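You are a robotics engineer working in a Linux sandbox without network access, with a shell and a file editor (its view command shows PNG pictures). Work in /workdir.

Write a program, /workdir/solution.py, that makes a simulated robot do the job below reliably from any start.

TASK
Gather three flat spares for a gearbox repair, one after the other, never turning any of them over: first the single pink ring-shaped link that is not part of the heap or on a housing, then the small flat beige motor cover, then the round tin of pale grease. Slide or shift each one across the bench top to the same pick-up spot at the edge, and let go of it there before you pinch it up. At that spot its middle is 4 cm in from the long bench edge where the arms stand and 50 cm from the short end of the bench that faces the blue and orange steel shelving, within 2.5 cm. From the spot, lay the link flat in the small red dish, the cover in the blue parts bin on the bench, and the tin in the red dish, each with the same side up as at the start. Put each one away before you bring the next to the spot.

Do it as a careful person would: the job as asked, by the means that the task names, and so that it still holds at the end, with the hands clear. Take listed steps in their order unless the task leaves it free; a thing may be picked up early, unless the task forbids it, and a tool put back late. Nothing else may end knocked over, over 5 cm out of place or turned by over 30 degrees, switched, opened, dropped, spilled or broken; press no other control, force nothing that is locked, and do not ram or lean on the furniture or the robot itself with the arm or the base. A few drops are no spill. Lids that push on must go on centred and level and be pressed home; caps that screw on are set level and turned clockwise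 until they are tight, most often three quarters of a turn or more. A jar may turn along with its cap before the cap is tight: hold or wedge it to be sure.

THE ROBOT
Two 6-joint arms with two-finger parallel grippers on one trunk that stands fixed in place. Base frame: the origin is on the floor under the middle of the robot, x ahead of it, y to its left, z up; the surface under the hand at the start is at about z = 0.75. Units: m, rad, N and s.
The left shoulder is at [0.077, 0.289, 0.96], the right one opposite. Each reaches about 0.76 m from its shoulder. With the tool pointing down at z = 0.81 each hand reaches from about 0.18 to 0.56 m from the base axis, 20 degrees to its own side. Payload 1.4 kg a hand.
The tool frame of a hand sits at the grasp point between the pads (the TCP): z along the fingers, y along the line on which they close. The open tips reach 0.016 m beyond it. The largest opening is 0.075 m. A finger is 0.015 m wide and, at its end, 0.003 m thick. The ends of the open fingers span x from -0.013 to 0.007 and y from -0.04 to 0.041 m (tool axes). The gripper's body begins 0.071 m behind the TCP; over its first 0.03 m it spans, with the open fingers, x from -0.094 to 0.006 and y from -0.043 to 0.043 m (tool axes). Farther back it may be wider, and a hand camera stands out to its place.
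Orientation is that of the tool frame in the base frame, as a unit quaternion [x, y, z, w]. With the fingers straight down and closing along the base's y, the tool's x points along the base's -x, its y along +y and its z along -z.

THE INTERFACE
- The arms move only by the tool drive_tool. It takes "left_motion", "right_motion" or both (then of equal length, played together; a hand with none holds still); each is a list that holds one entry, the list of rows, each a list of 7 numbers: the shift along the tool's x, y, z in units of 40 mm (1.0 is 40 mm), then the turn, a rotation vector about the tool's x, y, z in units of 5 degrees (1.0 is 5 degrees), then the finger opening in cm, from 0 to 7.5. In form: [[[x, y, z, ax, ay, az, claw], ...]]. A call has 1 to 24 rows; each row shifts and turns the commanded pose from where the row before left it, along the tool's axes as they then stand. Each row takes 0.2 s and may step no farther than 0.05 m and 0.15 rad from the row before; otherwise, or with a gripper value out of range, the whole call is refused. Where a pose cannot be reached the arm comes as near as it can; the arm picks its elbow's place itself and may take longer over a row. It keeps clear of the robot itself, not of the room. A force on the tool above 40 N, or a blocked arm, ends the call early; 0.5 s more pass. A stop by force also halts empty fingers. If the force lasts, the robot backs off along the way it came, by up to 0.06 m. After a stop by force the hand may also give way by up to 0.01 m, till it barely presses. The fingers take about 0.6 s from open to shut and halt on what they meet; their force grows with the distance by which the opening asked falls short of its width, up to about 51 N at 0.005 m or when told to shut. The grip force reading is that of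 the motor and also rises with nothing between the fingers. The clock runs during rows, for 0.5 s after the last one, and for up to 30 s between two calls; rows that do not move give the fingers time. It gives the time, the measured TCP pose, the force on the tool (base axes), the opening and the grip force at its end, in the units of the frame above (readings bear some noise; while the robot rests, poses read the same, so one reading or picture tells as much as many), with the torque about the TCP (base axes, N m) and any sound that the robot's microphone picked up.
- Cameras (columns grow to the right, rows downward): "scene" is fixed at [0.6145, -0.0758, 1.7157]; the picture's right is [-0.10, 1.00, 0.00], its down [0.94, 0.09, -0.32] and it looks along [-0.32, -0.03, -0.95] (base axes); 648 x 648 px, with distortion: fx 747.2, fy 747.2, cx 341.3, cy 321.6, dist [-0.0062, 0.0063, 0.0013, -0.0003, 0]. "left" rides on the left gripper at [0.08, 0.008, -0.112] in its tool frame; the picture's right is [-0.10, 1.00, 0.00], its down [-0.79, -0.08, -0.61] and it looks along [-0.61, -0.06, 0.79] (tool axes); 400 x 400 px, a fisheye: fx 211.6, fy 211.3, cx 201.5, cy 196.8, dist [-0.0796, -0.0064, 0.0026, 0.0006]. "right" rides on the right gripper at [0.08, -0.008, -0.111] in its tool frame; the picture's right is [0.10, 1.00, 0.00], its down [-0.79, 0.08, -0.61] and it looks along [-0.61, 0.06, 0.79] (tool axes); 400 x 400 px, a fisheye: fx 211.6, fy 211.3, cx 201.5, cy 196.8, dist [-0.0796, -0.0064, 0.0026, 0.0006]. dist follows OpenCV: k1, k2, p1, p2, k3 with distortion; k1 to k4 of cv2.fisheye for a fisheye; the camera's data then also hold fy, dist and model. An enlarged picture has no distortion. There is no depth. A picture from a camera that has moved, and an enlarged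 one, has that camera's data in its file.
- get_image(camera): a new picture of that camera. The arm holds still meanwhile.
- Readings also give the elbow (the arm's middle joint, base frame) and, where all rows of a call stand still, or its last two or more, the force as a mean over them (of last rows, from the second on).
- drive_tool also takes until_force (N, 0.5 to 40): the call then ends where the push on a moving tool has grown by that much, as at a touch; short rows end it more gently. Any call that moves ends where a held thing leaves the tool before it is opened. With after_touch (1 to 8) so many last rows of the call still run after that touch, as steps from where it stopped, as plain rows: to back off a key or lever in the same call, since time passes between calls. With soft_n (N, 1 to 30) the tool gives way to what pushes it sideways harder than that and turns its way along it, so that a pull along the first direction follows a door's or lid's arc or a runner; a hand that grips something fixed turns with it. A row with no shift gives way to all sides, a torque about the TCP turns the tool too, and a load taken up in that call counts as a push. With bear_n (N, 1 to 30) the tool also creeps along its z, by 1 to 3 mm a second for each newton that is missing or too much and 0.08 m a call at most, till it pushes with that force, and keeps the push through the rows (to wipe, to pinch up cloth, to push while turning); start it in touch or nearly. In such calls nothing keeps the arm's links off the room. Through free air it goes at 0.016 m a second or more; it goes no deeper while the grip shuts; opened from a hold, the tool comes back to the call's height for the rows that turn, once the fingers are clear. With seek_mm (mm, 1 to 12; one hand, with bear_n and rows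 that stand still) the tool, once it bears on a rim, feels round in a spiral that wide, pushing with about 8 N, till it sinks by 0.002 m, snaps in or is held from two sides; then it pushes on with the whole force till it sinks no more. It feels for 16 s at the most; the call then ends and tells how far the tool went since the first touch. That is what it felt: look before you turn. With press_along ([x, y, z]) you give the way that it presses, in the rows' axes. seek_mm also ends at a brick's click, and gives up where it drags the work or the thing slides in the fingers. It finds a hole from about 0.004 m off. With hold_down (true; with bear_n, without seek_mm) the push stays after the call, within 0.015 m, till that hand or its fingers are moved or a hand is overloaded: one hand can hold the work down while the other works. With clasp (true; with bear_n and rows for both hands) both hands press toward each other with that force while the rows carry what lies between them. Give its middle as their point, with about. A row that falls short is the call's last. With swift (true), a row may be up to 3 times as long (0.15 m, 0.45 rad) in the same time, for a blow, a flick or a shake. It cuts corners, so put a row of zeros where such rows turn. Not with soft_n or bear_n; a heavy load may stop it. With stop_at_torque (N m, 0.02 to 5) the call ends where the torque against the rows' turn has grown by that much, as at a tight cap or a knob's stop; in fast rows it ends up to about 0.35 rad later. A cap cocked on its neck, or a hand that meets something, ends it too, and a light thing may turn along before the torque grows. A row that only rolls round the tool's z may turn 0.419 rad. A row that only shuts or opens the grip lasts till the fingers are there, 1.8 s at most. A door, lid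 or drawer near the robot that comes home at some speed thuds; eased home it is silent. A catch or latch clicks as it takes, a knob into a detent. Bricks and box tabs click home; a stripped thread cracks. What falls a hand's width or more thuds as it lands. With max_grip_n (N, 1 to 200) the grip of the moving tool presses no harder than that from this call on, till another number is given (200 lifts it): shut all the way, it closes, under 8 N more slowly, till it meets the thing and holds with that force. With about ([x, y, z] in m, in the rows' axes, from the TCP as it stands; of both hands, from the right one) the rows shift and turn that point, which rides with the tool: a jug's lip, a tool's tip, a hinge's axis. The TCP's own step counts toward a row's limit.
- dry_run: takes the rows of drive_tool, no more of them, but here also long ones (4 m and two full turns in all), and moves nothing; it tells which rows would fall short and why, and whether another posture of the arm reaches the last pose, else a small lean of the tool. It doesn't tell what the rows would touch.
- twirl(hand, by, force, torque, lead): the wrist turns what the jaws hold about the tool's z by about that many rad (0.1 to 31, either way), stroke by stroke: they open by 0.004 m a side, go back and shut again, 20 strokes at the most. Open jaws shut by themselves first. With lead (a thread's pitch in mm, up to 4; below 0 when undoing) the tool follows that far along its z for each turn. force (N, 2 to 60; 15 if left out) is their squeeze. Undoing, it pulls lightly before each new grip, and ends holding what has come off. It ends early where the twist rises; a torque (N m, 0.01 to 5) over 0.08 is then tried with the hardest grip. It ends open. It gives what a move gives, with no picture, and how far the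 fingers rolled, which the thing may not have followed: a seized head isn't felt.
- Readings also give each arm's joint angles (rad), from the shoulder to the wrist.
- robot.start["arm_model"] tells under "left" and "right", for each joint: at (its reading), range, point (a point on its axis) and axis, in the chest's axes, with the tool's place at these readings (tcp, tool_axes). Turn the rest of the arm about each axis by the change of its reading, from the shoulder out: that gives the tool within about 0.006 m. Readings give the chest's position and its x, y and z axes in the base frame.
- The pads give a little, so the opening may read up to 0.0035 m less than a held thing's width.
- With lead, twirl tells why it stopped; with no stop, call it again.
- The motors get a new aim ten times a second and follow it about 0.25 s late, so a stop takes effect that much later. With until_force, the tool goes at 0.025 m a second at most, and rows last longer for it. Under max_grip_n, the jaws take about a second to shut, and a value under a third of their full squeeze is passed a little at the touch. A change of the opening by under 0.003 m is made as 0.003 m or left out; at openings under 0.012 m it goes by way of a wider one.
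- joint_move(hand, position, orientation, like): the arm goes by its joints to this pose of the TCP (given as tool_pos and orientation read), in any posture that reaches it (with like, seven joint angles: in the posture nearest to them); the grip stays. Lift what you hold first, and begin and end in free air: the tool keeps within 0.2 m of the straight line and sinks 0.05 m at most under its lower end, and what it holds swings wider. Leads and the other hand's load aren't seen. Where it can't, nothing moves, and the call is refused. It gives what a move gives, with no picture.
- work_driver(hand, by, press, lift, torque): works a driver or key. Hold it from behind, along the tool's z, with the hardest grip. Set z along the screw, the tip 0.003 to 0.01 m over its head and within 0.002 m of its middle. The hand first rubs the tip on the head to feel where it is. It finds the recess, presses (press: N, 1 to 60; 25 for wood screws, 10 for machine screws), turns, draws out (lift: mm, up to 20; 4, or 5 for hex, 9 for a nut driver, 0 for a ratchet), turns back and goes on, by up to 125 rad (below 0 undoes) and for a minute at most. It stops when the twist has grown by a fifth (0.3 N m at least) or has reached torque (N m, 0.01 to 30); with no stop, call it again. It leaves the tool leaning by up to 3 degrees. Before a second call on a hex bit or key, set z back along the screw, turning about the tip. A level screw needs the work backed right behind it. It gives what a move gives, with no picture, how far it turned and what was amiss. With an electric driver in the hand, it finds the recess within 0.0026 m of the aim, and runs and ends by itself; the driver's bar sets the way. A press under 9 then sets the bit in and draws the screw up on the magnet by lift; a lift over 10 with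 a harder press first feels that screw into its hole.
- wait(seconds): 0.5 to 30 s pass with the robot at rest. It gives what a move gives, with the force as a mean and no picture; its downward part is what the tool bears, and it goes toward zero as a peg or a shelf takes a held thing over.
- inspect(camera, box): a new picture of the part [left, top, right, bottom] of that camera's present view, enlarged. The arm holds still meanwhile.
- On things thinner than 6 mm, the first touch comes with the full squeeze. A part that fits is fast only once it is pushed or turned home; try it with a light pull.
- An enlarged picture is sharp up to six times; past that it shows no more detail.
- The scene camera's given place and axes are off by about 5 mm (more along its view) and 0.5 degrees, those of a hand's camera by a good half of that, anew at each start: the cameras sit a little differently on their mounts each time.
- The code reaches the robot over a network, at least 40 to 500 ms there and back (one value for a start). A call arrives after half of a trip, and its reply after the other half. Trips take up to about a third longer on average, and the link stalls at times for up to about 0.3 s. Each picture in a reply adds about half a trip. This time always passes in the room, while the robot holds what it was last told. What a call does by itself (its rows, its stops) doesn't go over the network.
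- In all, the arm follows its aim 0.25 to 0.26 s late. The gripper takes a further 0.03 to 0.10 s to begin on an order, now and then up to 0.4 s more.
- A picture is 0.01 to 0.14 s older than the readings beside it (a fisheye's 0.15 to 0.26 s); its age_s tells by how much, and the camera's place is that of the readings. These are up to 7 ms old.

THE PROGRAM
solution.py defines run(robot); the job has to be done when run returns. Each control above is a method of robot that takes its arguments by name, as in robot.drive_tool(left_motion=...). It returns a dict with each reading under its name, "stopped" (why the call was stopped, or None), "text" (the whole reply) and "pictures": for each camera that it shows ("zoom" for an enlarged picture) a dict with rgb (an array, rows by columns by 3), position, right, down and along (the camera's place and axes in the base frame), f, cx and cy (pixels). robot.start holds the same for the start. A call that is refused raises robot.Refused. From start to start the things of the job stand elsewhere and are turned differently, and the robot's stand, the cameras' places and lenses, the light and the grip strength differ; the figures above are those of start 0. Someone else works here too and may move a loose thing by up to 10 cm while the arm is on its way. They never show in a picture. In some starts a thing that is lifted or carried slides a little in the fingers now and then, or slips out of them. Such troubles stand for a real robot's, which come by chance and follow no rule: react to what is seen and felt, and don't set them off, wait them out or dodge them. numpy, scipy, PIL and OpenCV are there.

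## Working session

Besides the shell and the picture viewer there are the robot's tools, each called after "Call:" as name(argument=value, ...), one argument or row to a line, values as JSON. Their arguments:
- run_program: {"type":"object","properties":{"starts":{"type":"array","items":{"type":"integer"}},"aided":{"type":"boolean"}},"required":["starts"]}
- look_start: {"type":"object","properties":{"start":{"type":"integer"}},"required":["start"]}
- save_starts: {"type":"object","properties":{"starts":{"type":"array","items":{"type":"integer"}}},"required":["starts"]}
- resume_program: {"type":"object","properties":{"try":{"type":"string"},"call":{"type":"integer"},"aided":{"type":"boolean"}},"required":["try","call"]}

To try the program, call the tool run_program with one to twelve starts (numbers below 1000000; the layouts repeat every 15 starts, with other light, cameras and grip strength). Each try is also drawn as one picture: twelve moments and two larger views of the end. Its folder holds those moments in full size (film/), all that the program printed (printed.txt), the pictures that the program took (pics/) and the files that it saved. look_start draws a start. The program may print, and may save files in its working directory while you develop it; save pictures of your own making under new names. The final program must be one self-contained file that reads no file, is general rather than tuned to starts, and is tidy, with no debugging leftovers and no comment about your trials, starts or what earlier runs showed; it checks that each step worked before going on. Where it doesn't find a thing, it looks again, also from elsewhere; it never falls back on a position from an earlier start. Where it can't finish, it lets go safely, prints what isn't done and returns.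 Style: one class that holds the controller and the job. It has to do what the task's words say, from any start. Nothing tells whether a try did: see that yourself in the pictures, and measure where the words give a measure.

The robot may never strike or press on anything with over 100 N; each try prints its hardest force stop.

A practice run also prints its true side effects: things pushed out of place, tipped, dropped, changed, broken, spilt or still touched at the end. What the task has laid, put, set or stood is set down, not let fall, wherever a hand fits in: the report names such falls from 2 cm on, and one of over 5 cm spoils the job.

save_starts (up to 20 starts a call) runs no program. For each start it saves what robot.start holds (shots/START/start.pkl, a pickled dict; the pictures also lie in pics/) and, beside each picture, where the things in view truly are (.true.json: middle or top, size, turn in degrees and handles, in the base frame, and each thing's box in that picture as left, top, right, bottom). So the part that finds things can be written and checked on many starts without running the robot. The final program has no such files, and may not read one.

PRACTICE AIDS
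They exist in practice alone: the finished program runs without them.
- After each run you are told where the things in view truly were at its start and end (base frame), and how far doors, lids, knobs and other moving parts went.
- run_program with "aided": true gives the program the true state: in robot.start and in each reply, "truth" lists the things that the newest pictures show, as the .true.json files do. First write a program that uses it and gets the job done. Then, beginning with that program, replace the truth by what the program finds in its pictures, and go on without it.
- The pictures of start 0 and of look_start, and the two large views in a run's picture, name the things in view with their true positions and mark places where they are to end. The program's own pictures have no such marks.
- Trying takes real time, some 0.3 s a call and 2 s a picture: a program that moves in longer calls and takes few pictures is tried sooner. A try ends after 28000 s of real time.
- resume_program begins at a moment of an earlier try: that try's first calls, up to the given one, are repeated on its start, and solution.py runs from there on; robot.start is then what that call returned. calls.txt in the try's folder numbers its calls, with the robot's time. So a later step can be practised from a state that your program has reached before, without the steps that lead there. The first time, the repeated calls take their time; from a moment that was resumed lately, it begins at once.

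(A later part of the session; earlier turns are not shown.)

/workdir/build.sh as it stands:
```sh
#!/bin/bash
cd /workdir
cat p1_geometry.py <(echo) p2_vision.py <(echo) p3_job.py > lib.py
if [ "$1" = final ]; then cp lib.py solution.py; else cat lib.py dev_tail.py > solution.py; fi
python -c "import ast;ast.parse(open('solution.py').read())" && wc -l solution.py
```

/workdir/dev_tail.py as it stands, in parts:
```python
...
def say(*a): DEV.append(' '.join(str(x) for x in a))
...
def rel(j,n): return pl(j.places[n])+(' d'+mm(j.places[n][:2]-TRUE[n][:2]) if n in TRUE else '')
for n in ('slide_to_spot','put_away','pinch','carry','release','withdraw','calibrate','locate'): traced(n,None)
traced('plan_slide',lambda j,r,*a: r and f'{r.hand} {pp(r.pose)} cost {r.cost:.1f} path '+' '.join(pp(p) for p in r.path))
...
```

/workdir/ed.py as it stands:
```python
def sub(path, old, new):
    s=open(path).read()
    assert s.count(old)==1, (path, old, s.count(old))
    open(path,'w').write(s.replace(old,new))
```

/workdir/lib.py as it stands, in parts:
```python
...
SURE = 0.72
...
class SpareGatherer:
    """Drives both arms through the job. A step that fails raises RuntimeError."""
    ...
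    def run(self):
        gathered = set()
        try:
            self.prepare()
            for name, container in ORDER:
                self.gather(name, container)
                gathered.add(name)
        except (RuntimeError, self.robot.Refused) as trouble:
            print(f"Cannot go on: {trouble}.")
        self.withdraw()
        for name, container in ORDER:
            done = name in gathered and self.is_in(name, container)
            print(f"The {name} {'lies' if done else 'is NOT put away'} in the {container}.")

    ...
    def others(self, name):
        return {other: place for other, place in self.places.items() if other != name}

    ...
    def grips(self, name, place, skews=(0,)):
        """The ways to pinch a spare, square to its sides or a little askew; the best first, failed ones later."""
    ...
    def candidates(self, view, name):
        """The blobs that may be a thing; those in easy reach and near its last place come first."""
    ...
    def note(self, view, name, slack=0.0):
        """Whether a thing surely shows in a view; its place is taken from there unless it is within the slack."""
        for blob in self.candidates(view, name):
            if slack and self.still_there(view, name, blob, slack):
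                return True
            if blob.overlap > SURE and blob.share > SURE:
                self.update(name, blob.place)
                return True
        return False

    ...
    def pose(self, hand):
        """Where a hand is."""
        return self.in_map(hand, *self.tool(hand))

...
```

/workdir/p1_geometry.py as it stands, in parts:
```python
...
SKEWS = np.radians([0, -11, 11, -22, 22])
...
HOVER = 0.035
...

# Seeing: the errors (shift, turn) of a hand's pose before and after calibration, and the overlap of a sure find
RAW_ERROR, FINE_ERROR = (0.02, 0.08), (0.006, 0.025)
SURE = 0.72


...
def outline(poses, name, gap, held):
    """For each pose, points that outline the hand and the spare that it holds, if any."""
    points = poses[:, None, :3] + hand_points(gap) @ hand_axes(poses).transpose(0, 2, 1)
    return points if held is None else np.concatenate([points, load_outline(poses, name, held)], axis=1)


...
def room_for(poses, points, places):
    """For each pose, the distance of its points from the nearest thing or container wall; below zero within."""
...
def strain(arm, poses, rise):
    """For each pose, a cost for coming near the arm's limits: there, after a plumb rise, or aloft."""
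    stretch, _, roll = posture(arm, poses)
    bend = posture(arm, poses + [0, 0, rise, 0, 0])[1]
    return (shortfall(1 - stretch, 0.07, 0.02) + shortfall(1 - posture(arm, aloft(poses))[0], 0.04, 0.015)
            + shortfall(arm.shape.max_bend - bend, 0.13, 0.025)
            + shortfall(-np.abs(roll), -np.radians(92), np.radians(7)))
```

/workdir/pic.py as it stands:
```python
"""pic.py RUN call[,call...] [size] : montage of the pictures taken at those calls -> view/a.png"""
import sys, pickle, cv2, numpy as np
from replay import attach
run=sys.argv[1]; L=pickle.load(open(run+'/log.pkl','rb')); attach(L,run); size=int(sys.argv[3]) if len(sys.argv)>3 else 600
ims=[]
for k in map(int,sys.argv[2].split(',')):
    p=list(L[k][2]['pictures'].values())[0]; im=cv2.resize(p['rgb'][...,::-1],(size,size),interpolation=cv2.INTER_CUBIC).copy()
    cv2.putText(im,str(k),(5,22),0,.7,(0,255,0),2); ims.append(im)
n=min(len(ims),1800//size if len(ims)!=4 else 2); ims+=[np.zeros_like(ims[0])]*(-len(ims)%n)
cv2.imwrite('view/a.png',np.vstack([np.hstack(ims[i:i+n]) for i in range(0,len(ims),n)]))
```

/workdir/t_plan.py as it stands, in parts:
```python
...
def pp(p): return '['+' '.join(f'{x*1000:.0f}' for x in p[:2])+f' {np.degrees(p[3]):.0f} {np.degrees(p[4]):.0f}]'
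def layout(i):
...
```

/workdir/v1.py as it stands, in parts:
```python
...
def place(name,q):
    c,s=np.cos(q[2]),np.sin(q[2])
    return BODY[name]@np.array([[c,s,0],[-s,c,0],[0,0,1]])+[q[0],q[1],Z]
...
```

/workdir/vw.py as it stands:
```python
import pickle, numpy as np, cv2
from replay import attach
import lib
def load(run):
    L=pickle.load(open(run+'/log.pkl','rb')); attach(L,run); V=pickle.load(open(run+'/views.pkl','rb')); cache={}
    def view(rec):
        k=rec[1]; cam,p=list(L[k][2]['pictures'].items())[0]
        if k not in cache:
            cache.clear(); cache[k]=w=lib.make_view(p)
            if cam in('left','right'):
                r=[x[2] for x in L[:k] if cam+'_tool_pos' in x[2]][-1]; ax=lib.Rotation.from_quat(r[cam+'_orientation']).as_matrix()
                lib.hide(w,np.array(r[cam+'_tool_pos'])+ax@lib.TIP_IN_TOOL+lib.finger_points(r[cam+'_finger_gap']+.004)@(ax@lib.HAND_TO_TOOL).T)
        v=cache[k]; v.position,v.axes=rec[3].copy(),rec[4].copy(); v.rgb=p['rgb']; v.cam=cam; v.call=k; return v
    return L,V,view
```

```bash
cd /workdir && for r in runs/01[5-9]_start* runs/020_start*; do n=${r##*start}; if [ $((n%15)) = 1 ]; then echo $r; grep -h "plan_slide\|!!\|hover_over" $r/dev.txt | head -8 | cut -c1-160; fi; done; cat t_plan.py; python pic.py runs/020_start61 28,29 600
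```

```text
runs/018_start16
   plan_slide right [449.1 -74.1 750.0 133 0] cost 10.4 path [351.9 -178.4 750.0 118 0] [297.5 -46.6 750.0 118 0] (2.9s)
   hover_over right [448.7 -73.8 750.0 133 0] cost 10.4 (4.0s)
   hover_over right [295.9 -44.0 751.6 119 17] cost 5.1 (1.6s)
   plan_slide left [388.4 -46.7 754.1 -34 12] cost 0.4 path [342.8 -48.2 754.1 -42 12] [297.2 -49.7 754.1 -49 12] (0.5s)
   hover_over left [388.4 -47.0 754.1 -34 12] cost 0.4 (1.1s)
   hover_over right [294.6 -53.4 753.6 131 6] cost 0.1 (0.8s)
   plan_slide left [318.5 157.8 758.0 -105 0] cost 2.8 path [307.8 54.0 758.0 -105 0] [297.2 -49.7 758.0 -105 0] (2.0s)
   plan_slide left [308.4 67.6 758.0 -131 0] cost 2.7 path [302.8 9.0 758.0 -131 0] [297.2 -49.7 758.0 -131 0] (2.2s)
runs/020_start61
   plan_slide right [462.7 -82.4 750.0 132 0] cost 10.1 path [365.3 -186.7 750.0 117 0] [310.7 -54.9 750.0 117 0] (3.6s)
   hover_over right [462.1 -82.1 750.0 132 0] cost 10.1 (4.7s)
  !! pinch the right hand is held up
  !! slide_to_spot the right hand is held up
   plan_slide right [461.0 -80.5 751.1 120 12] cost 11.9 path [370.8 -145.6 751.1 120 12] [308.8 -53.3 751.1 120 12] (6.9s)
   hover_over right [460.9 -80.2 751.1 120 12] cost 11.9 (8.1s)
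   hover_over right [307.7 -49.0 751.6 122 17] cost 4.8 (2.0s)
   plan_slide left [402.1 -54.7 754.1 -35 12] cost 0.3 path [356.2 -56.4 754.1 -42 12] [310.4 -58.0 754.1 -50 12] (1.2s)
runs/020_start76
   plan_slide right [457.4 -71.7 750.0 131 0] cost 9.7 path [362.7 -178.4 750.0 123 0] [304.7 -48.0 750.0 116 0] (3.9s)
   hover_over right [457.5 -71.9 750.0 131 0] cost 9.7 (4.5s)
   hover_over right [302.1 -45.5 751.6 119 17] cost 4.8 (1.8s)
   plan_slide left [396.1 -43.9 754.1 -35 12] cost 0.3 path [350.2 -47.5 754.1 -42 12] [304.3 -51.1 754.1 -50 12] (1.1s)
   hover_over left [396.2 -44.3 754.1 -35 12] cost 0.3 (1.8s)
   hover_over right [301.5 -50.3 753.0 -50 0] cost 0.0 (1.0s)
   plan_slide left [326.6 162.6 758.0 -119 0] cost 2.9 path [315.4 55.7 758.0 -119 0] [304.3 -51.1 758.0 -119 0] (1.9s)
   hover_over left [326.2 162.4 758.0 -119 0] cost 2.9 (2.4s)
from lib import *
import pickle, json, sys, time
NAME={'crank link':'link','motor cover':'cover','grease tin':'tin','reject dish':'dish','pin bin':'bin'}
def pp(p): return '['+' '.join(f'{x*1000:.0f}' for x in p[:2])+f' {np.degrees(p[3]):.0f} {np.degrees(p[4]):.0f}]'
def layout(i):
    s=pickle.load(open(f'shots/{i}/start.pkl','rb')); T={}
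    for k in range(i%15,60,15):
      for c in('scene','left','right'):
        for t in json.load(open(f'shots/{k}/pics/000_{c}.true.json'))['things']:
            if 'centre' in t and t['name'] in NAME:
                n=NAME[t['name']]; T[n]=np.array([*t['centre'][:2],.75,np.radians(t['yaw']+{'link':16,'bin':90}.get(n,0)),1])
            if 'strip' in t['name']: ex,ey=t['top'][0]-.135,t['top'][1]-.85
    j=SpareGatherer(SimpleNamespace(start=s)); j.places={n:T[n] for n in THINGS}
    j.edge=np.array([[ex,-.3,.75],[ex,.3,.75]]); j.spot=np.array([ex+.04,ey+.5,.75])
    return j
if __name__=='__main__':
  for i in range(int(sys.argv[1]),int(sys.argv[2])):
    j=layout(i); print(i,'spot',j.spot[:2],{n:pp(p) for n,p in j.places.items() if n in('dish','bin')})
    for n,c in ORDER:
        t=time.time(); g=j.plan_slide(n,c)
        if g is None: print('  ',n,'NO PLAN',pp(j.places[n])); continue
        t1=time.time()-t
        j.places[n]=under_hand(g.path[-1],g.held); g2=j.plan_transfer(n,c,j.places[n],{}); r=j.plan_release(n,c,g2)
        g2.pose=g2.pose; j.pose=lambda h,p=g2.pose:p; path=j.plan_carry(n,g2,raised(r.pose,THINGS[c].height+CARRY_ROOM-FLOOR_THICKNESS))
        sh=load_outline(path,n,g2.held)*[1,1,0]+[0,0,BENCH_Z]; clear=room_for(path,sh,{o:p for o,p in j.others(n).items() if container_at(p,j.places)!=c}).min()
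        print(f'      carry len {np.linalg.norm(np.diff(path[:,:2],axis=0),axis=1).sum()*1000:.0f} vs {distance(path[0],path[-1])*1000:.0f} clear {clear*1000:.0f} strain {strain(j.arms[g2.hand],path,0).max():.1f} z {path[:,2].max()*1000:.0f}')
        room=room_for(r.pose[None],outline(r.pose[None],n,THINGS[n].size[1]+RELEASE_PLAY,g2.held),j.others(n))[0]
        room0=room_for(g.pose[None],outline(g.pose[None],n,THINGS[n].opening,None),j.others(n))[0]
        j.places[n]=under_hand(r.pose,g2.held); loc=in_hand(j.places[c],j.places[n])
        print(f'   {n:5s} {g.hand[0]} {pp(g.pose)} r{room0*1000:.0f} {pp(g.path[0])} {pp(g.path[1])} c{g.cost:.1f} {t1:.1f}s | {g2.hand[0]} {pp(g2.pose)} {pp(r.pose)} c{g2.cost:.1f} room {room*1000:.1f} st {posture(j.arms[g2.hand],r.pose[None])[0][0]:.2f} at {loc[0]*1000:.0f},{loc[1]*1000:.0f}')
```

```bash
cd /workdir && python - <<'E'
from t_plan import *
j=layout(1)
print(j.places)
G=j.grips('link',j.places['link'],SKEWS)
for g in G[:14]:
    P=g.pose[None]; o=outline(P,'link',.028,None)
    print(g.hand,pp(g.pose),f'{g.cost:.1f} strain {strain(j.arms[g.hand],P,HOVER)[0]:.1f}',{n:round(room_for(P,o,{n:p})[0]*1000,1) for n,p in j.others('link').items()})
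E
```

```text
{'dish': array([ 0.488     , -0.008     ,  0.75      , -1.30899694,  1.        ]), 'bin': array([ 0.535     , -0.21      ,  0.75      ,  3.33357887,  1.        ]), 'link': array([ 0.449     , -0.081     ,  0.75      ,  1.85004901,  1.        ]), 'cover': array([ 0.39      , -0.049     ,  0.75      , -0.61086524,  1.        ]), 'tin': array([0.322     , 0.156     , 0.75      , 2.74016693, 1.        ])}
right [449 -78 131 0] 3.0 strain 0.3 {'dish': np.float64(5.0), 'bin': np.float64(43.0), 'cover': np.float64(11.5), 'tin': np.float64(50.0)}
right [448 -77 120 6] 3.1 strain 0.0 {'dish': np.float64(4.0), 'bin': np.float64(43.7), 'cover': np.float64(12.4), 'tin': np.float64(50.0)}
right [448 -78 120 0] 3.2 strain 0.0 {'dish': np.float64(3.7), 'bin': np.float64(50.0), 'cover': np.float64(10.3), 'tin': np.float64(50.0)}
right [450 -79 131 -10] 3.3 strain 0.0 {'dish': np.float64(4.7), 'bin': np.float64(50.0), 'cover': np.float64(7.6), 'tin': np.float64(50.0)}
right [447 -76 120 12] 3.4 strain 0.0 {'dish': np.float64(4.4), 'bin': np.float64(22.2), 'cover': np.float64(14.3), 'tin': np.float64(50.0)}
right [449 -79 120 -10] 3.7 strain 0.0 {'dish': np.float64(3.6), 'bin': np.float64(50.0), 'cover': np.float64(6.3), 'tin': np.float64(50.0)}
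right [448 -78 -60 12] 3.7 strain 0.0 {'dish': np.float64(3.9), 'bin': np.float64(6.3), 'cover': np.float64(20.8), 'tin': np.float64(50.0)}
right [447 -76 120 17] 3.9 strain 0.0 {'dish': np.float64(4.7), 'bin': np.float64(10.5), 'cover': np.float64(15.9), 'tin': np.float64(50.0)}
right [448 -77 131 6] 3.9 strain 0.8 {'dish': np.float64(4.6), 'bin': np.float64(36.3), 'cover': np.float64(14.6), 'tin': np.float64(50.0)}
right [449 -78 -49 12] 3.9 strain 0.0 {'dish': np.float64(4.1), 'bin': np.float64(6.0), 'cover': np.float64(23.8), 'tin': np.float64(50.0)}
right [449 -79 -60 17] 4.4 strain 0.0 {'dish': np.float64(3.9), 'bin': np.float64(13.7), 'cover': np.float64(20.0), 'tin': np.float64(50.0)}
right [449 -79 -49 17] 4.6 strain 0.0 {'dish': np.float64(4.1), 'bin': np.float64(12.2), 'cover': np.float64(22.9), 'tin': np.float64(50.0)}
right [448 -78 109 0] 4.7 strain 0.0 {'dish': np.float64(2.3), 'bin': np.float64(50.0), 'cover': np.float64(9.5), 'tin': np.float64(50.0)}
right [449 -78 -38 12] 4.8 strain 0.0 {'dish': np.float64(4.4), 'bin': np.float64(6.0), 'cover': np.float64(27.3), 'tin': np.float64(50.0)}
```

View /workdir/view/a.png

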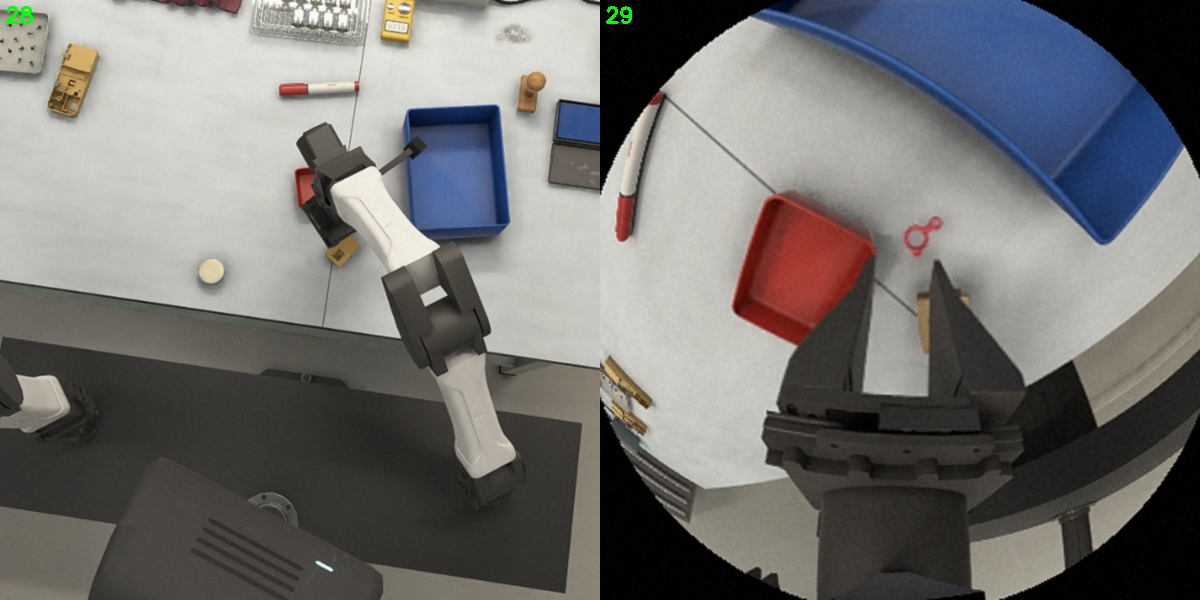

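```bash
cd /workdir && sed -n 66,125p runs/020_start61/dev.txt | cut -c1-200; grep -h "touch" runs/01[789]_start*/dev.txt runs/020*/dev.txt | awk '{print $4}' | sort -n | tr '\n' ' '
```

```text
    35 t67 r n8 [249.8 -449.1 985.9 1 0] lag [-0.2 0.9 0.9] g74.6/0 F [-1  1 -2]  
== locate
    36 get_image scene 
    37 inspect scene [282, 135, 423, 276] 
   note dish () True [498.5 -15.7 750.0 107 1] d[11.5 -5.7] cands 0.97/1.01/0.97 (0.1s)
   survey dish[498.5 -15.7 750.0 107 1] d[11.5 -5.7] bin[546.6 -215.5 750.0 12 1] d[11.6 -5.5] link[462.5 -85.2 750.0 105 1] d[13.5 -4.2] cover[402.1 -54.7 750.0 145 1] d[12.1 -5.7] tin[333.4 149.9 75
== slide_to_spot link dish
   plan_slide right [461.0 -80.5 751.1 120 12] cost 11.9 path [370.8 -145.6 751.1 120 12] [308.8 -53.3 751.1 120 12] (6.9s)
    38 t80 r n19 [464.3 -80.7 793.4 119 12] lag [3.4 -0.3 7.3] g28.2/0 F [0 0 1]  
    39 get_image scene 
   survey dish[498.5 -15.7 750.0 107 1] d[11.5 -5.7] bin[546.6 -215.5 750.0 12 1] d[11.6 -5.5] link?[462.5 -85.2 750.0 105 1] d[13.5 -4.2] cover[402.1 -54.7 750.0 145 1] d[12.1 -5.7] tin[333.4 149.9 7
    40 get_image right 
   align right dish,bin,link,cover,edge d [0.1 -0.4 -1.0] shift [12.8 -6.2 0.6] turn [-2.8 -1.7  2.8]
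   note link (0.004,) True [462.5 -85.2 750.0 105 1] d[13.5 -4.2] cands 0.86/1.11/0.86 (0.3s)
   note link () True [462.4 -85.0 750.0 106 1] d[13.4 -4.0] cands 0.86/1.11/0.86 (0.3s)
   hover_over right [460.9 -80.2 751.1 120 12] cost 11.9 (8.1s)
== pinch link
    41 t84 r n4 [462.5 -80.4 780.3 120 12] lag [3.6 -0.1 7.1] g28.2/0 F [0 0 2]  
    42 t86 r n3 [462.2 -80.7 770.1 120 12] lag [4.2 -0.5 6.6] g28.2/0 F [1 0 2]  
    43 t87 r n2 [460.7 -80.6 763.5 120 12] lag [3.5 -0.7 6.3] g28.2/0 F [0 0 3]   |dish [488.0 -9.0 762.0] y-73 t0
    44 t88 r n2 [460.9 -80.4 759.3 120 12] lag [3.6 -0.7 6.2] g28.2/0 F [1 0 2]  
    45 t89 r n1 [460.6 -80.8 755.8 119 12] lag [3.3 -1.2 5.7] g28.2/0 F [-2 -1  1]  
    46 t90 r n1 [461.0 -80.2 752.5 120 12] lag [3.6 -1.0 5.4] g28.2/0 F [-3 -2  1]   |dish [488.0 -8.0 762.0] y-72 t0
    47 t92 r n1 [461.0 -80.1 752.2 120 12] lag [3.7 -0.9 8.1] g28.2/0 F [-2 -2  4]  
    48 t93 r n1 [461.0 -80.0 752.2 120 12] lag [3.8 -0.8 11.1] g28.2/0 F [0 1 4]  
    49 t94 r n1 [461.1 -80.2 752.9 120 12] lag [3.8 -0.9 3.7] g28.2/0 F [4 1 0]  
   touch right dz 1.7
    50 get_image right 
   note link () True [462.4 -84.4 750.0 106 1] d[13.4 -3.4] cands 0.84/0.93/0.84 (0.1s)
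    51 t96 r n2 [459.2 -79.3 751.0 119 12] lag [2.8 -1.4 3.6] g14.5/6 F [1 0 0]  
    52 t98 r n1 [458.7 -80.4 750.9 119 12] lag [-0.6 -1.1 0.9] g14.5/5 F [-4 -2  0]   |link [448.0 -81.0 752.0] y91 t0
    53 t99 r n2 [451.8 -86.2 750.8 120 12] lag [3.3 1.8 1.3] g14.5/5 F [5 3 1]   |link [440.0 -86.0 752.0] y91 t0
    54 t100 r n3 [435.2 -98.1 750.9 120 12] lag [3.4 2.3 1.9] g14.5/5 F [ 6  4 -1]   |link [424.0 -98.0 752.0] y91 t0
    55 t102 r n2 [421.5 -108.1 750.7 120 12] lag [2.7 2.2 2.2] g14.5/5 F [4 3 1]   |link [411.0 -108.0 752.0] y91 t0
    56 t103 r n2 [410.7 -117.0 750.6 120 12] lag [4.0 2.5 2.6] g14.5/6 F [3 3 1]   |link [400.0 -117.0 752.0] y91 t0
    57 t104 r n2 [397.1 -125.8 750.3 120 12] lag [4.5 3.4 2.8] g14.5/6 F [4 3 1]   |link [387.0 -126.0 752.0] y91 t0
    58 get_image right 
   align right dish,bin,cover,edge d [0.5 0.2 1.1] shift [12.6 -4.6 0.0] turn [-2.9 -1.6  3.2]
    59 t107 r n2 [385.4 -136.9 751.5 120 12] lag [6.3 2.7 3.1] g14.5/6 F [4 3 2]   |link [375.0 -138.0 752.0] y91 t1
    60 t108 r n2 [370.6 -145.7 751.5 120 12] lag [6.1 2.6 3.2] g14.5/6 F [4 3 0]   |link [360.0 -147.0 752.0] y91 t1
    61 t109 r n2 [363.1 -137.7 751.4 120 12] lag [6.2 -1.1 3.2] g14.5/5 F [4 1 1]   |link [354.0 -141.0 752.0] y91 t0
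    62 t110 r n2 [355.2 -122.3 751.4 120 11] lag [6.2 -1.2 3.3] g14.5/5 F [ 2 -1  1]   |link [346.0 -126.0 752.0] y90 t1
    63 t112 r n2 [347.8 -110.0 751.9 120 12] lag [6.6 -0.6 4.0] g14.5/5 F [2 1 1]   |link [339.0 -113.0 752.0] y91 t1
    64 get_image right 
   align right dish,bin,cover,edge d [4.0 -5.9 1.7] shift [16.6 -10.5 1.7] turn [-3.2 -1.7  3.7]
    65 t114 r n3 [341.2 -97.7 753.9 120 12] lag [8.3 0.7 4.4] g14.5/6 F [2 1 4]   |link [329.0 -95.0 752.0] y90 t1
    66 t115 r n2 [332.7 -87.6 754.0 120 11] lag [8.0 0.4 4.2] g14.5/6 F [3 0 4]   |link [321.0 -85.0 752.0] y90 t1
    67 t117 r n2 [322.4 -76.2 754.3 120 12] lag [5.5 -0.2 4.3] g14.5/5 F [0 0 3]   |link [310.0 -74.0 752.0] y90 t1
    68 t118 r n2 [313.4 -65.2 754.2 120 12] lag [2.8 -1.4 4.6] g14.5/6 F [-2 -4  3]   |link [302.0 -63.0 752.0] y90 t1
    69 t119 r n2 [309.1 -51.4 754.6 120 12] lag [3.6 -0.4 5.5] g14.5/5 F [-2 -3  3]   |link [298.0 -49.0 752.0] y90 t2
    70 get_image right 
   align right dish,cover,tin,edge d [-0.3 1.0 -1.4] shift [16.3 -9.5 0.3] turn [-3.1 -2.4  3. ]
== release right
    71 t121 r n1 [308.5 -51.5 754.0 120 12] lag [-0.3 -1.1 0.8] g14.5/6 F [-2 -2  1]   |link [296.0 -49.0 752.0] y91 t0
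    72 t123 r n2 [308.6 -51.0 754.1 120 12] lag [-0.3 -0.6 0.9] g28.4/0 F [ 0 -2  1]  
    73 t125 r n5 [307.6 -53.7 784.9 119 11] lag [-3.1 -3.1 -6.1] g28.4/0 F [ 1  1 -3]  
    74 t126 r n2 [307.7 -53.3 785.9 119 11] lag [-3.0 -2.7 -5.1] g40.5/0 F [-1  0 -2]  
== withdraw
    75 t128 r n5 [308.1 -52.8 848.4 119 11] lag [-2.5 -2.2 -6.6] g40.5/0 F [-1 -2 -3]  
    76 t134 r n24 [261.3 -368.7 957.5 24 2] lag [11.3 81.3 -27.5] g75.0/0 F [-1  3 -4]  
-10.3 -4.5 -4.4 -3.7 -3.5 -3.3 -3.0 -2.9 -2.4 -1.2 -1.1 -1.0 -1.0 -0.4 -0.4 -0.3 -0.3 -0.2 -0.2 -0.2 -0.2 -0.2 -0.2 -0.1 -0.1 -0.1 -0.1 -0.1 -0.1 -0.1 -0.1 -0.0 -0.0 -0.0 -0.0 0.0 0.0 0.0 0.1 0.1 0.1 0.1 0.1 0.2 0.2 0.3 0.3 0.3 0.4 0.4 0.4 0.6 0.7 0.8 0.8 0.8 0.9 0.9 1.0 1.0 1.0 1.0 1.1 1.1 1.2 1.2 1.2 1.2 1.2 1.2 1.2 1.3 1.4 1.4 1.4 1.5 1.6 1.7 1.7 1.7 1.7 1.7 1.7 1.8 1.8 1.8 1.8 1.8 1.8 1.8 1.9 1.9 1.9 2.0 2.0 2.0 2.0 2.0 2.0 2.1 2.1 2.1 2.3 2.3 2.4 2.5 2.5 2.6 2.7 2.8 2.8 2.8 2.9 3.0 3.0 3.1 3.3 3.4 4.0 4.0 4.1 4.2 7.3 8.0 9.9 
```

```bash
cd /workdir && cat > t_lag.py <<'E'
import sys,re,numpy as np
rows=[]
for run in sys.argv[1:]:
    dev=open(run+'/dev.txt').read().split('\n'); ph=None; seq=[]
    for l in dev:
        if l.startswith('=='): ph=l; seq=[]
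        m=re.match(r'    (\d+) t\d+ (.) n(\d+) \[(\S+) (\S+) (\S+) .*lag \[(\S+) (\S+) (\S+)\] g',l)
        if not m: seq=[]; continue
        z,lz=float(m[6]),float(m[9]); seq.append((int(m[1]),z,lz,int(m[3])))
        if len(seq)>=2 and seq[-1][3]<=4 and seq[-2][3]<=4:
            a,b=seq[-2:]; cmd=(a[1]-a[2])-(b[1]-b[2]); mv=a[1]-b[1]
            if cmd>2 and mv>0.5*cmd: rows.append((a[2],run[5:],a[0],a[1],ph,round(cmd,1),round(mv,1)))
rows.sort(key=lambda r:-r[0]); print(len(rows),np.percentile([r[0] for r in rows],[50,90,99]))
for r in rows[:14]: print(*r)
E
python t_lag.py runs/01[789]_start* runs/020_start*
```

```text
2689 [5.1 7.5 9.2]
10.9 020_start71 165 776.5 == carry cover 6.1 7.0
10.4 020_start71 168 763.1 == carry cover 3.0 3.4
10.1 017_start21 292 785.0 == carry tin 6.8 7.0
10.0 020_start69 166 765.0 == carry cover 3.0 5.6
10.0 020_start71 166 769.5 == carry cover 3.8 4.1
10.0 020_start71 169 759.7 == carry cover 3.0 2.5
10.0 020_start73 177 797.6 == carry cover 12.0 13.0
10.0 020_start76 261 767.9 == carry tin 3.0 3.8
9.9 017_start21 293 778.0 == carry tin 4.4 5.5
9.9 018_start38 244 775.2 == carry tin 3.5 5.1
9.9 020_start71 163 796.1 == carry cover 12.0 12.1
9.9 020_start76 256 795.2 == carry tin 10.4 10.9
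9.8 020_start71 96 769.4 == carry link 4.6 5.8
9.8 020_start71 164 784.0 == carry cover 8.6 7.5
```

```bash
cd /workdir && cat t_note.py; cat > t_note2.py <<'E'
import sys
from lib import *
from vw import load
for run in sys.argv[1:]:
    L,V,view=load(run); j=SpareGatherer(SimpleNamespace(start=L[0][2])); seen=set()
    P0,T0=[(r[5],r[6]) for r in V if r[0]=='fit'][0]
    for r in V:
        if r[0]!='note' or (r[1],r[2]) in seen: continue
        seen.add((r[1],r[2])); v=view(r); j.places=dict(r[5]); n=r[2]
        for b in j.candidates(v,n)[:1]:
            if b.overlap>SURE and b.share<0.8 and n in r[6]:
                off=np.mean([P0[k][:2]-T0[k][:2] for k in P0 if k in T0],axis=0)
                print(f'{b.share:.2f} {b.overlap:.2f}',run[5:],r[1],v.cam,n,((b.place[:2]-r[6][n][:2]-off)*1000).round(1))
E
python t_note2.py runs/019_start* runs/020_start* | sort -n
```

```text
"""t_note.py RUN... : rerun note() on logged views; list misses and outliers against the truth"""
import sys
from lib import *
from vw import load
n_ok=0; errs={}
for run in sys.argv[1:]:
    L,V,view=load(run); j=SpareGatherer(SimpleNamespace(start=L[0][2])); recs=[r for r in V if r[0]=='note']
    full=[r for r in V if r[0]=='fit'][0]; off=np.median([full[5][n][:2]-full[6][n][:2] for n in full[5] if n in full[6]],axis=0)
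    for r in recs:
        v=view(r); n=r[2]; j.places=dict(r[5]); T=r[6].get(n)
        if T is None or T[2]<.7: continue
        tp=np.r_[T[:2]+off,.75+.004*(T[2]-{'link':.752,'cover':.756,'tin':.76}.get(n,9)>.003),np.radians(T[3]+{'link':16,'bin':90}.get(n,0)),1]
        c=contour_of(v,THINGS[n].body,tp); vis=np.count_nonzero(mask_of(v,c)&~v.dark)/max(cv2.contourArea(c),1)
        cands=j.candidates(v,n); ok=j.note(v,n)
        desc=' '.join(f'{b.overlap:.2f}/{b.share:.2f}' for b in cands)
        if ok:
            p=j.places[n]; e=distance(p,tp)*1000; errs.setdefault((n,v.cam if v.cam=='zoom' else 'hand'),[]).append(e)
            if e>7 or has_moved(n,np.r_[tp[:3],p[3:]],tp,.006) or p[4]<0: print(run[5:],r[1],v.cam,n,f'OUTLIER {e:.0f}mm dyaw {np.degrees(wrap(p[3]-tp[3])):.0f} side {p[4]} vis {vis:.2f}',desc)
        elif vis>.8: print(run[5:],r[1],v.cam,n,f'MISS vis {vis:.2f} area {cv2.contourArea(c):.0f}',desc)
for k,e in sorted(errs.items()): print(k,len(e),np.percentile(e,[50,90,100]).round(1))
0.38 0.92 020_start73 90 zoom link [-0.7 -1.5]
0.57 0.79 019_start40 92 zoom dish [-0.8 17.9]
0.62 0.73 020_start73 159 zoom link [ 2.3 -3. ]
0.64 0.98 020_start75 113 right tin [-1.4  0.2]
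0.69 0.98 019_start34 104 right tin [ 0.7 -1.2]
0.69 0.98 020_start66 185 zoom tin [-1.2  3. ]
0.70 0.88 019_start34 146 right bin [-0.2  1.1]
0.72 0.97 020_start61 254 right tin [1.  1.6]
0.73 0.89 019_start42 216 right bin [ 2.6 -2.1]
0.75 0.88 019_start57 171 right bin [-1.5  1. ]
0.76 0.96 020_start77 117 left tin [0.4 1.6]
0.76 0.98 020_start61 135 left dish [-1.6 -2. ]
0.77 0.93 020_start62 116 left tin [-1.1  0.9]
0.79 0.91 020_start67 37 left link [0.4 1.3]
0.80 0.86 019_start48 139 right bin [-0.5  0.2]
```

```bash
cd /workdir && python - <<'E'
from ed import sub
sub('p1_geometry.py','''# Seeing: the errors (shift, turn) of a hand's pose before and after calibration, and the overlap of a sure find
RAW_ERROR, FINE_ERROR = (0.02, 0.08), (0.006, 0.025)
SURE = 0.72
''','''# Seeing: the errors (shift, turn) of a hand's pose before and after calibration, and what makes a find sure
RAW_ERROR, FINE_ERROR = (0.02, 0.08), (0.006, 0.025)
SURE_OVERLAP, SURE_SHARE = 0.72, 0.63
''')
sub('p3_job.py','blob.overlap > SURE and blob.share > SURE:','blob.overlap > SURE_OVERLAP and blob.share > SURE_SHARE:')
sub('p3_job.py','''        except (RuntimeError, self.robot.Refused) as trouble:
            print(f"Cannot go on''','''        except Exception as trouble:
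            print(f"Cannot go on''')
sub('dev_tail.py',"""for n in ('slide_to_spot',""","""def crashlog(name):
    f=getattr(SpareGatherer,name)
    def g(self,*a,**k):
        try: return f(self,*a,**k)
        except RuntimeError: raise
        except Exception: say(traceback.format_exc()); raise
    setattr(SpareGatherer,name,g)
crashlog('prepare'); crashlog('gather')
for n in ('slide_to_spot',""")
E
./build.sh dev; grep -n "SURE" lib.py
```

```text
1366 solution.py
61:SURE_OVERLAP, SURE_SHARE = 0.72, 0.63
1042:            if blob.overlap > SURE_OVERLAP and blob.share > SURE_SHARE:
```

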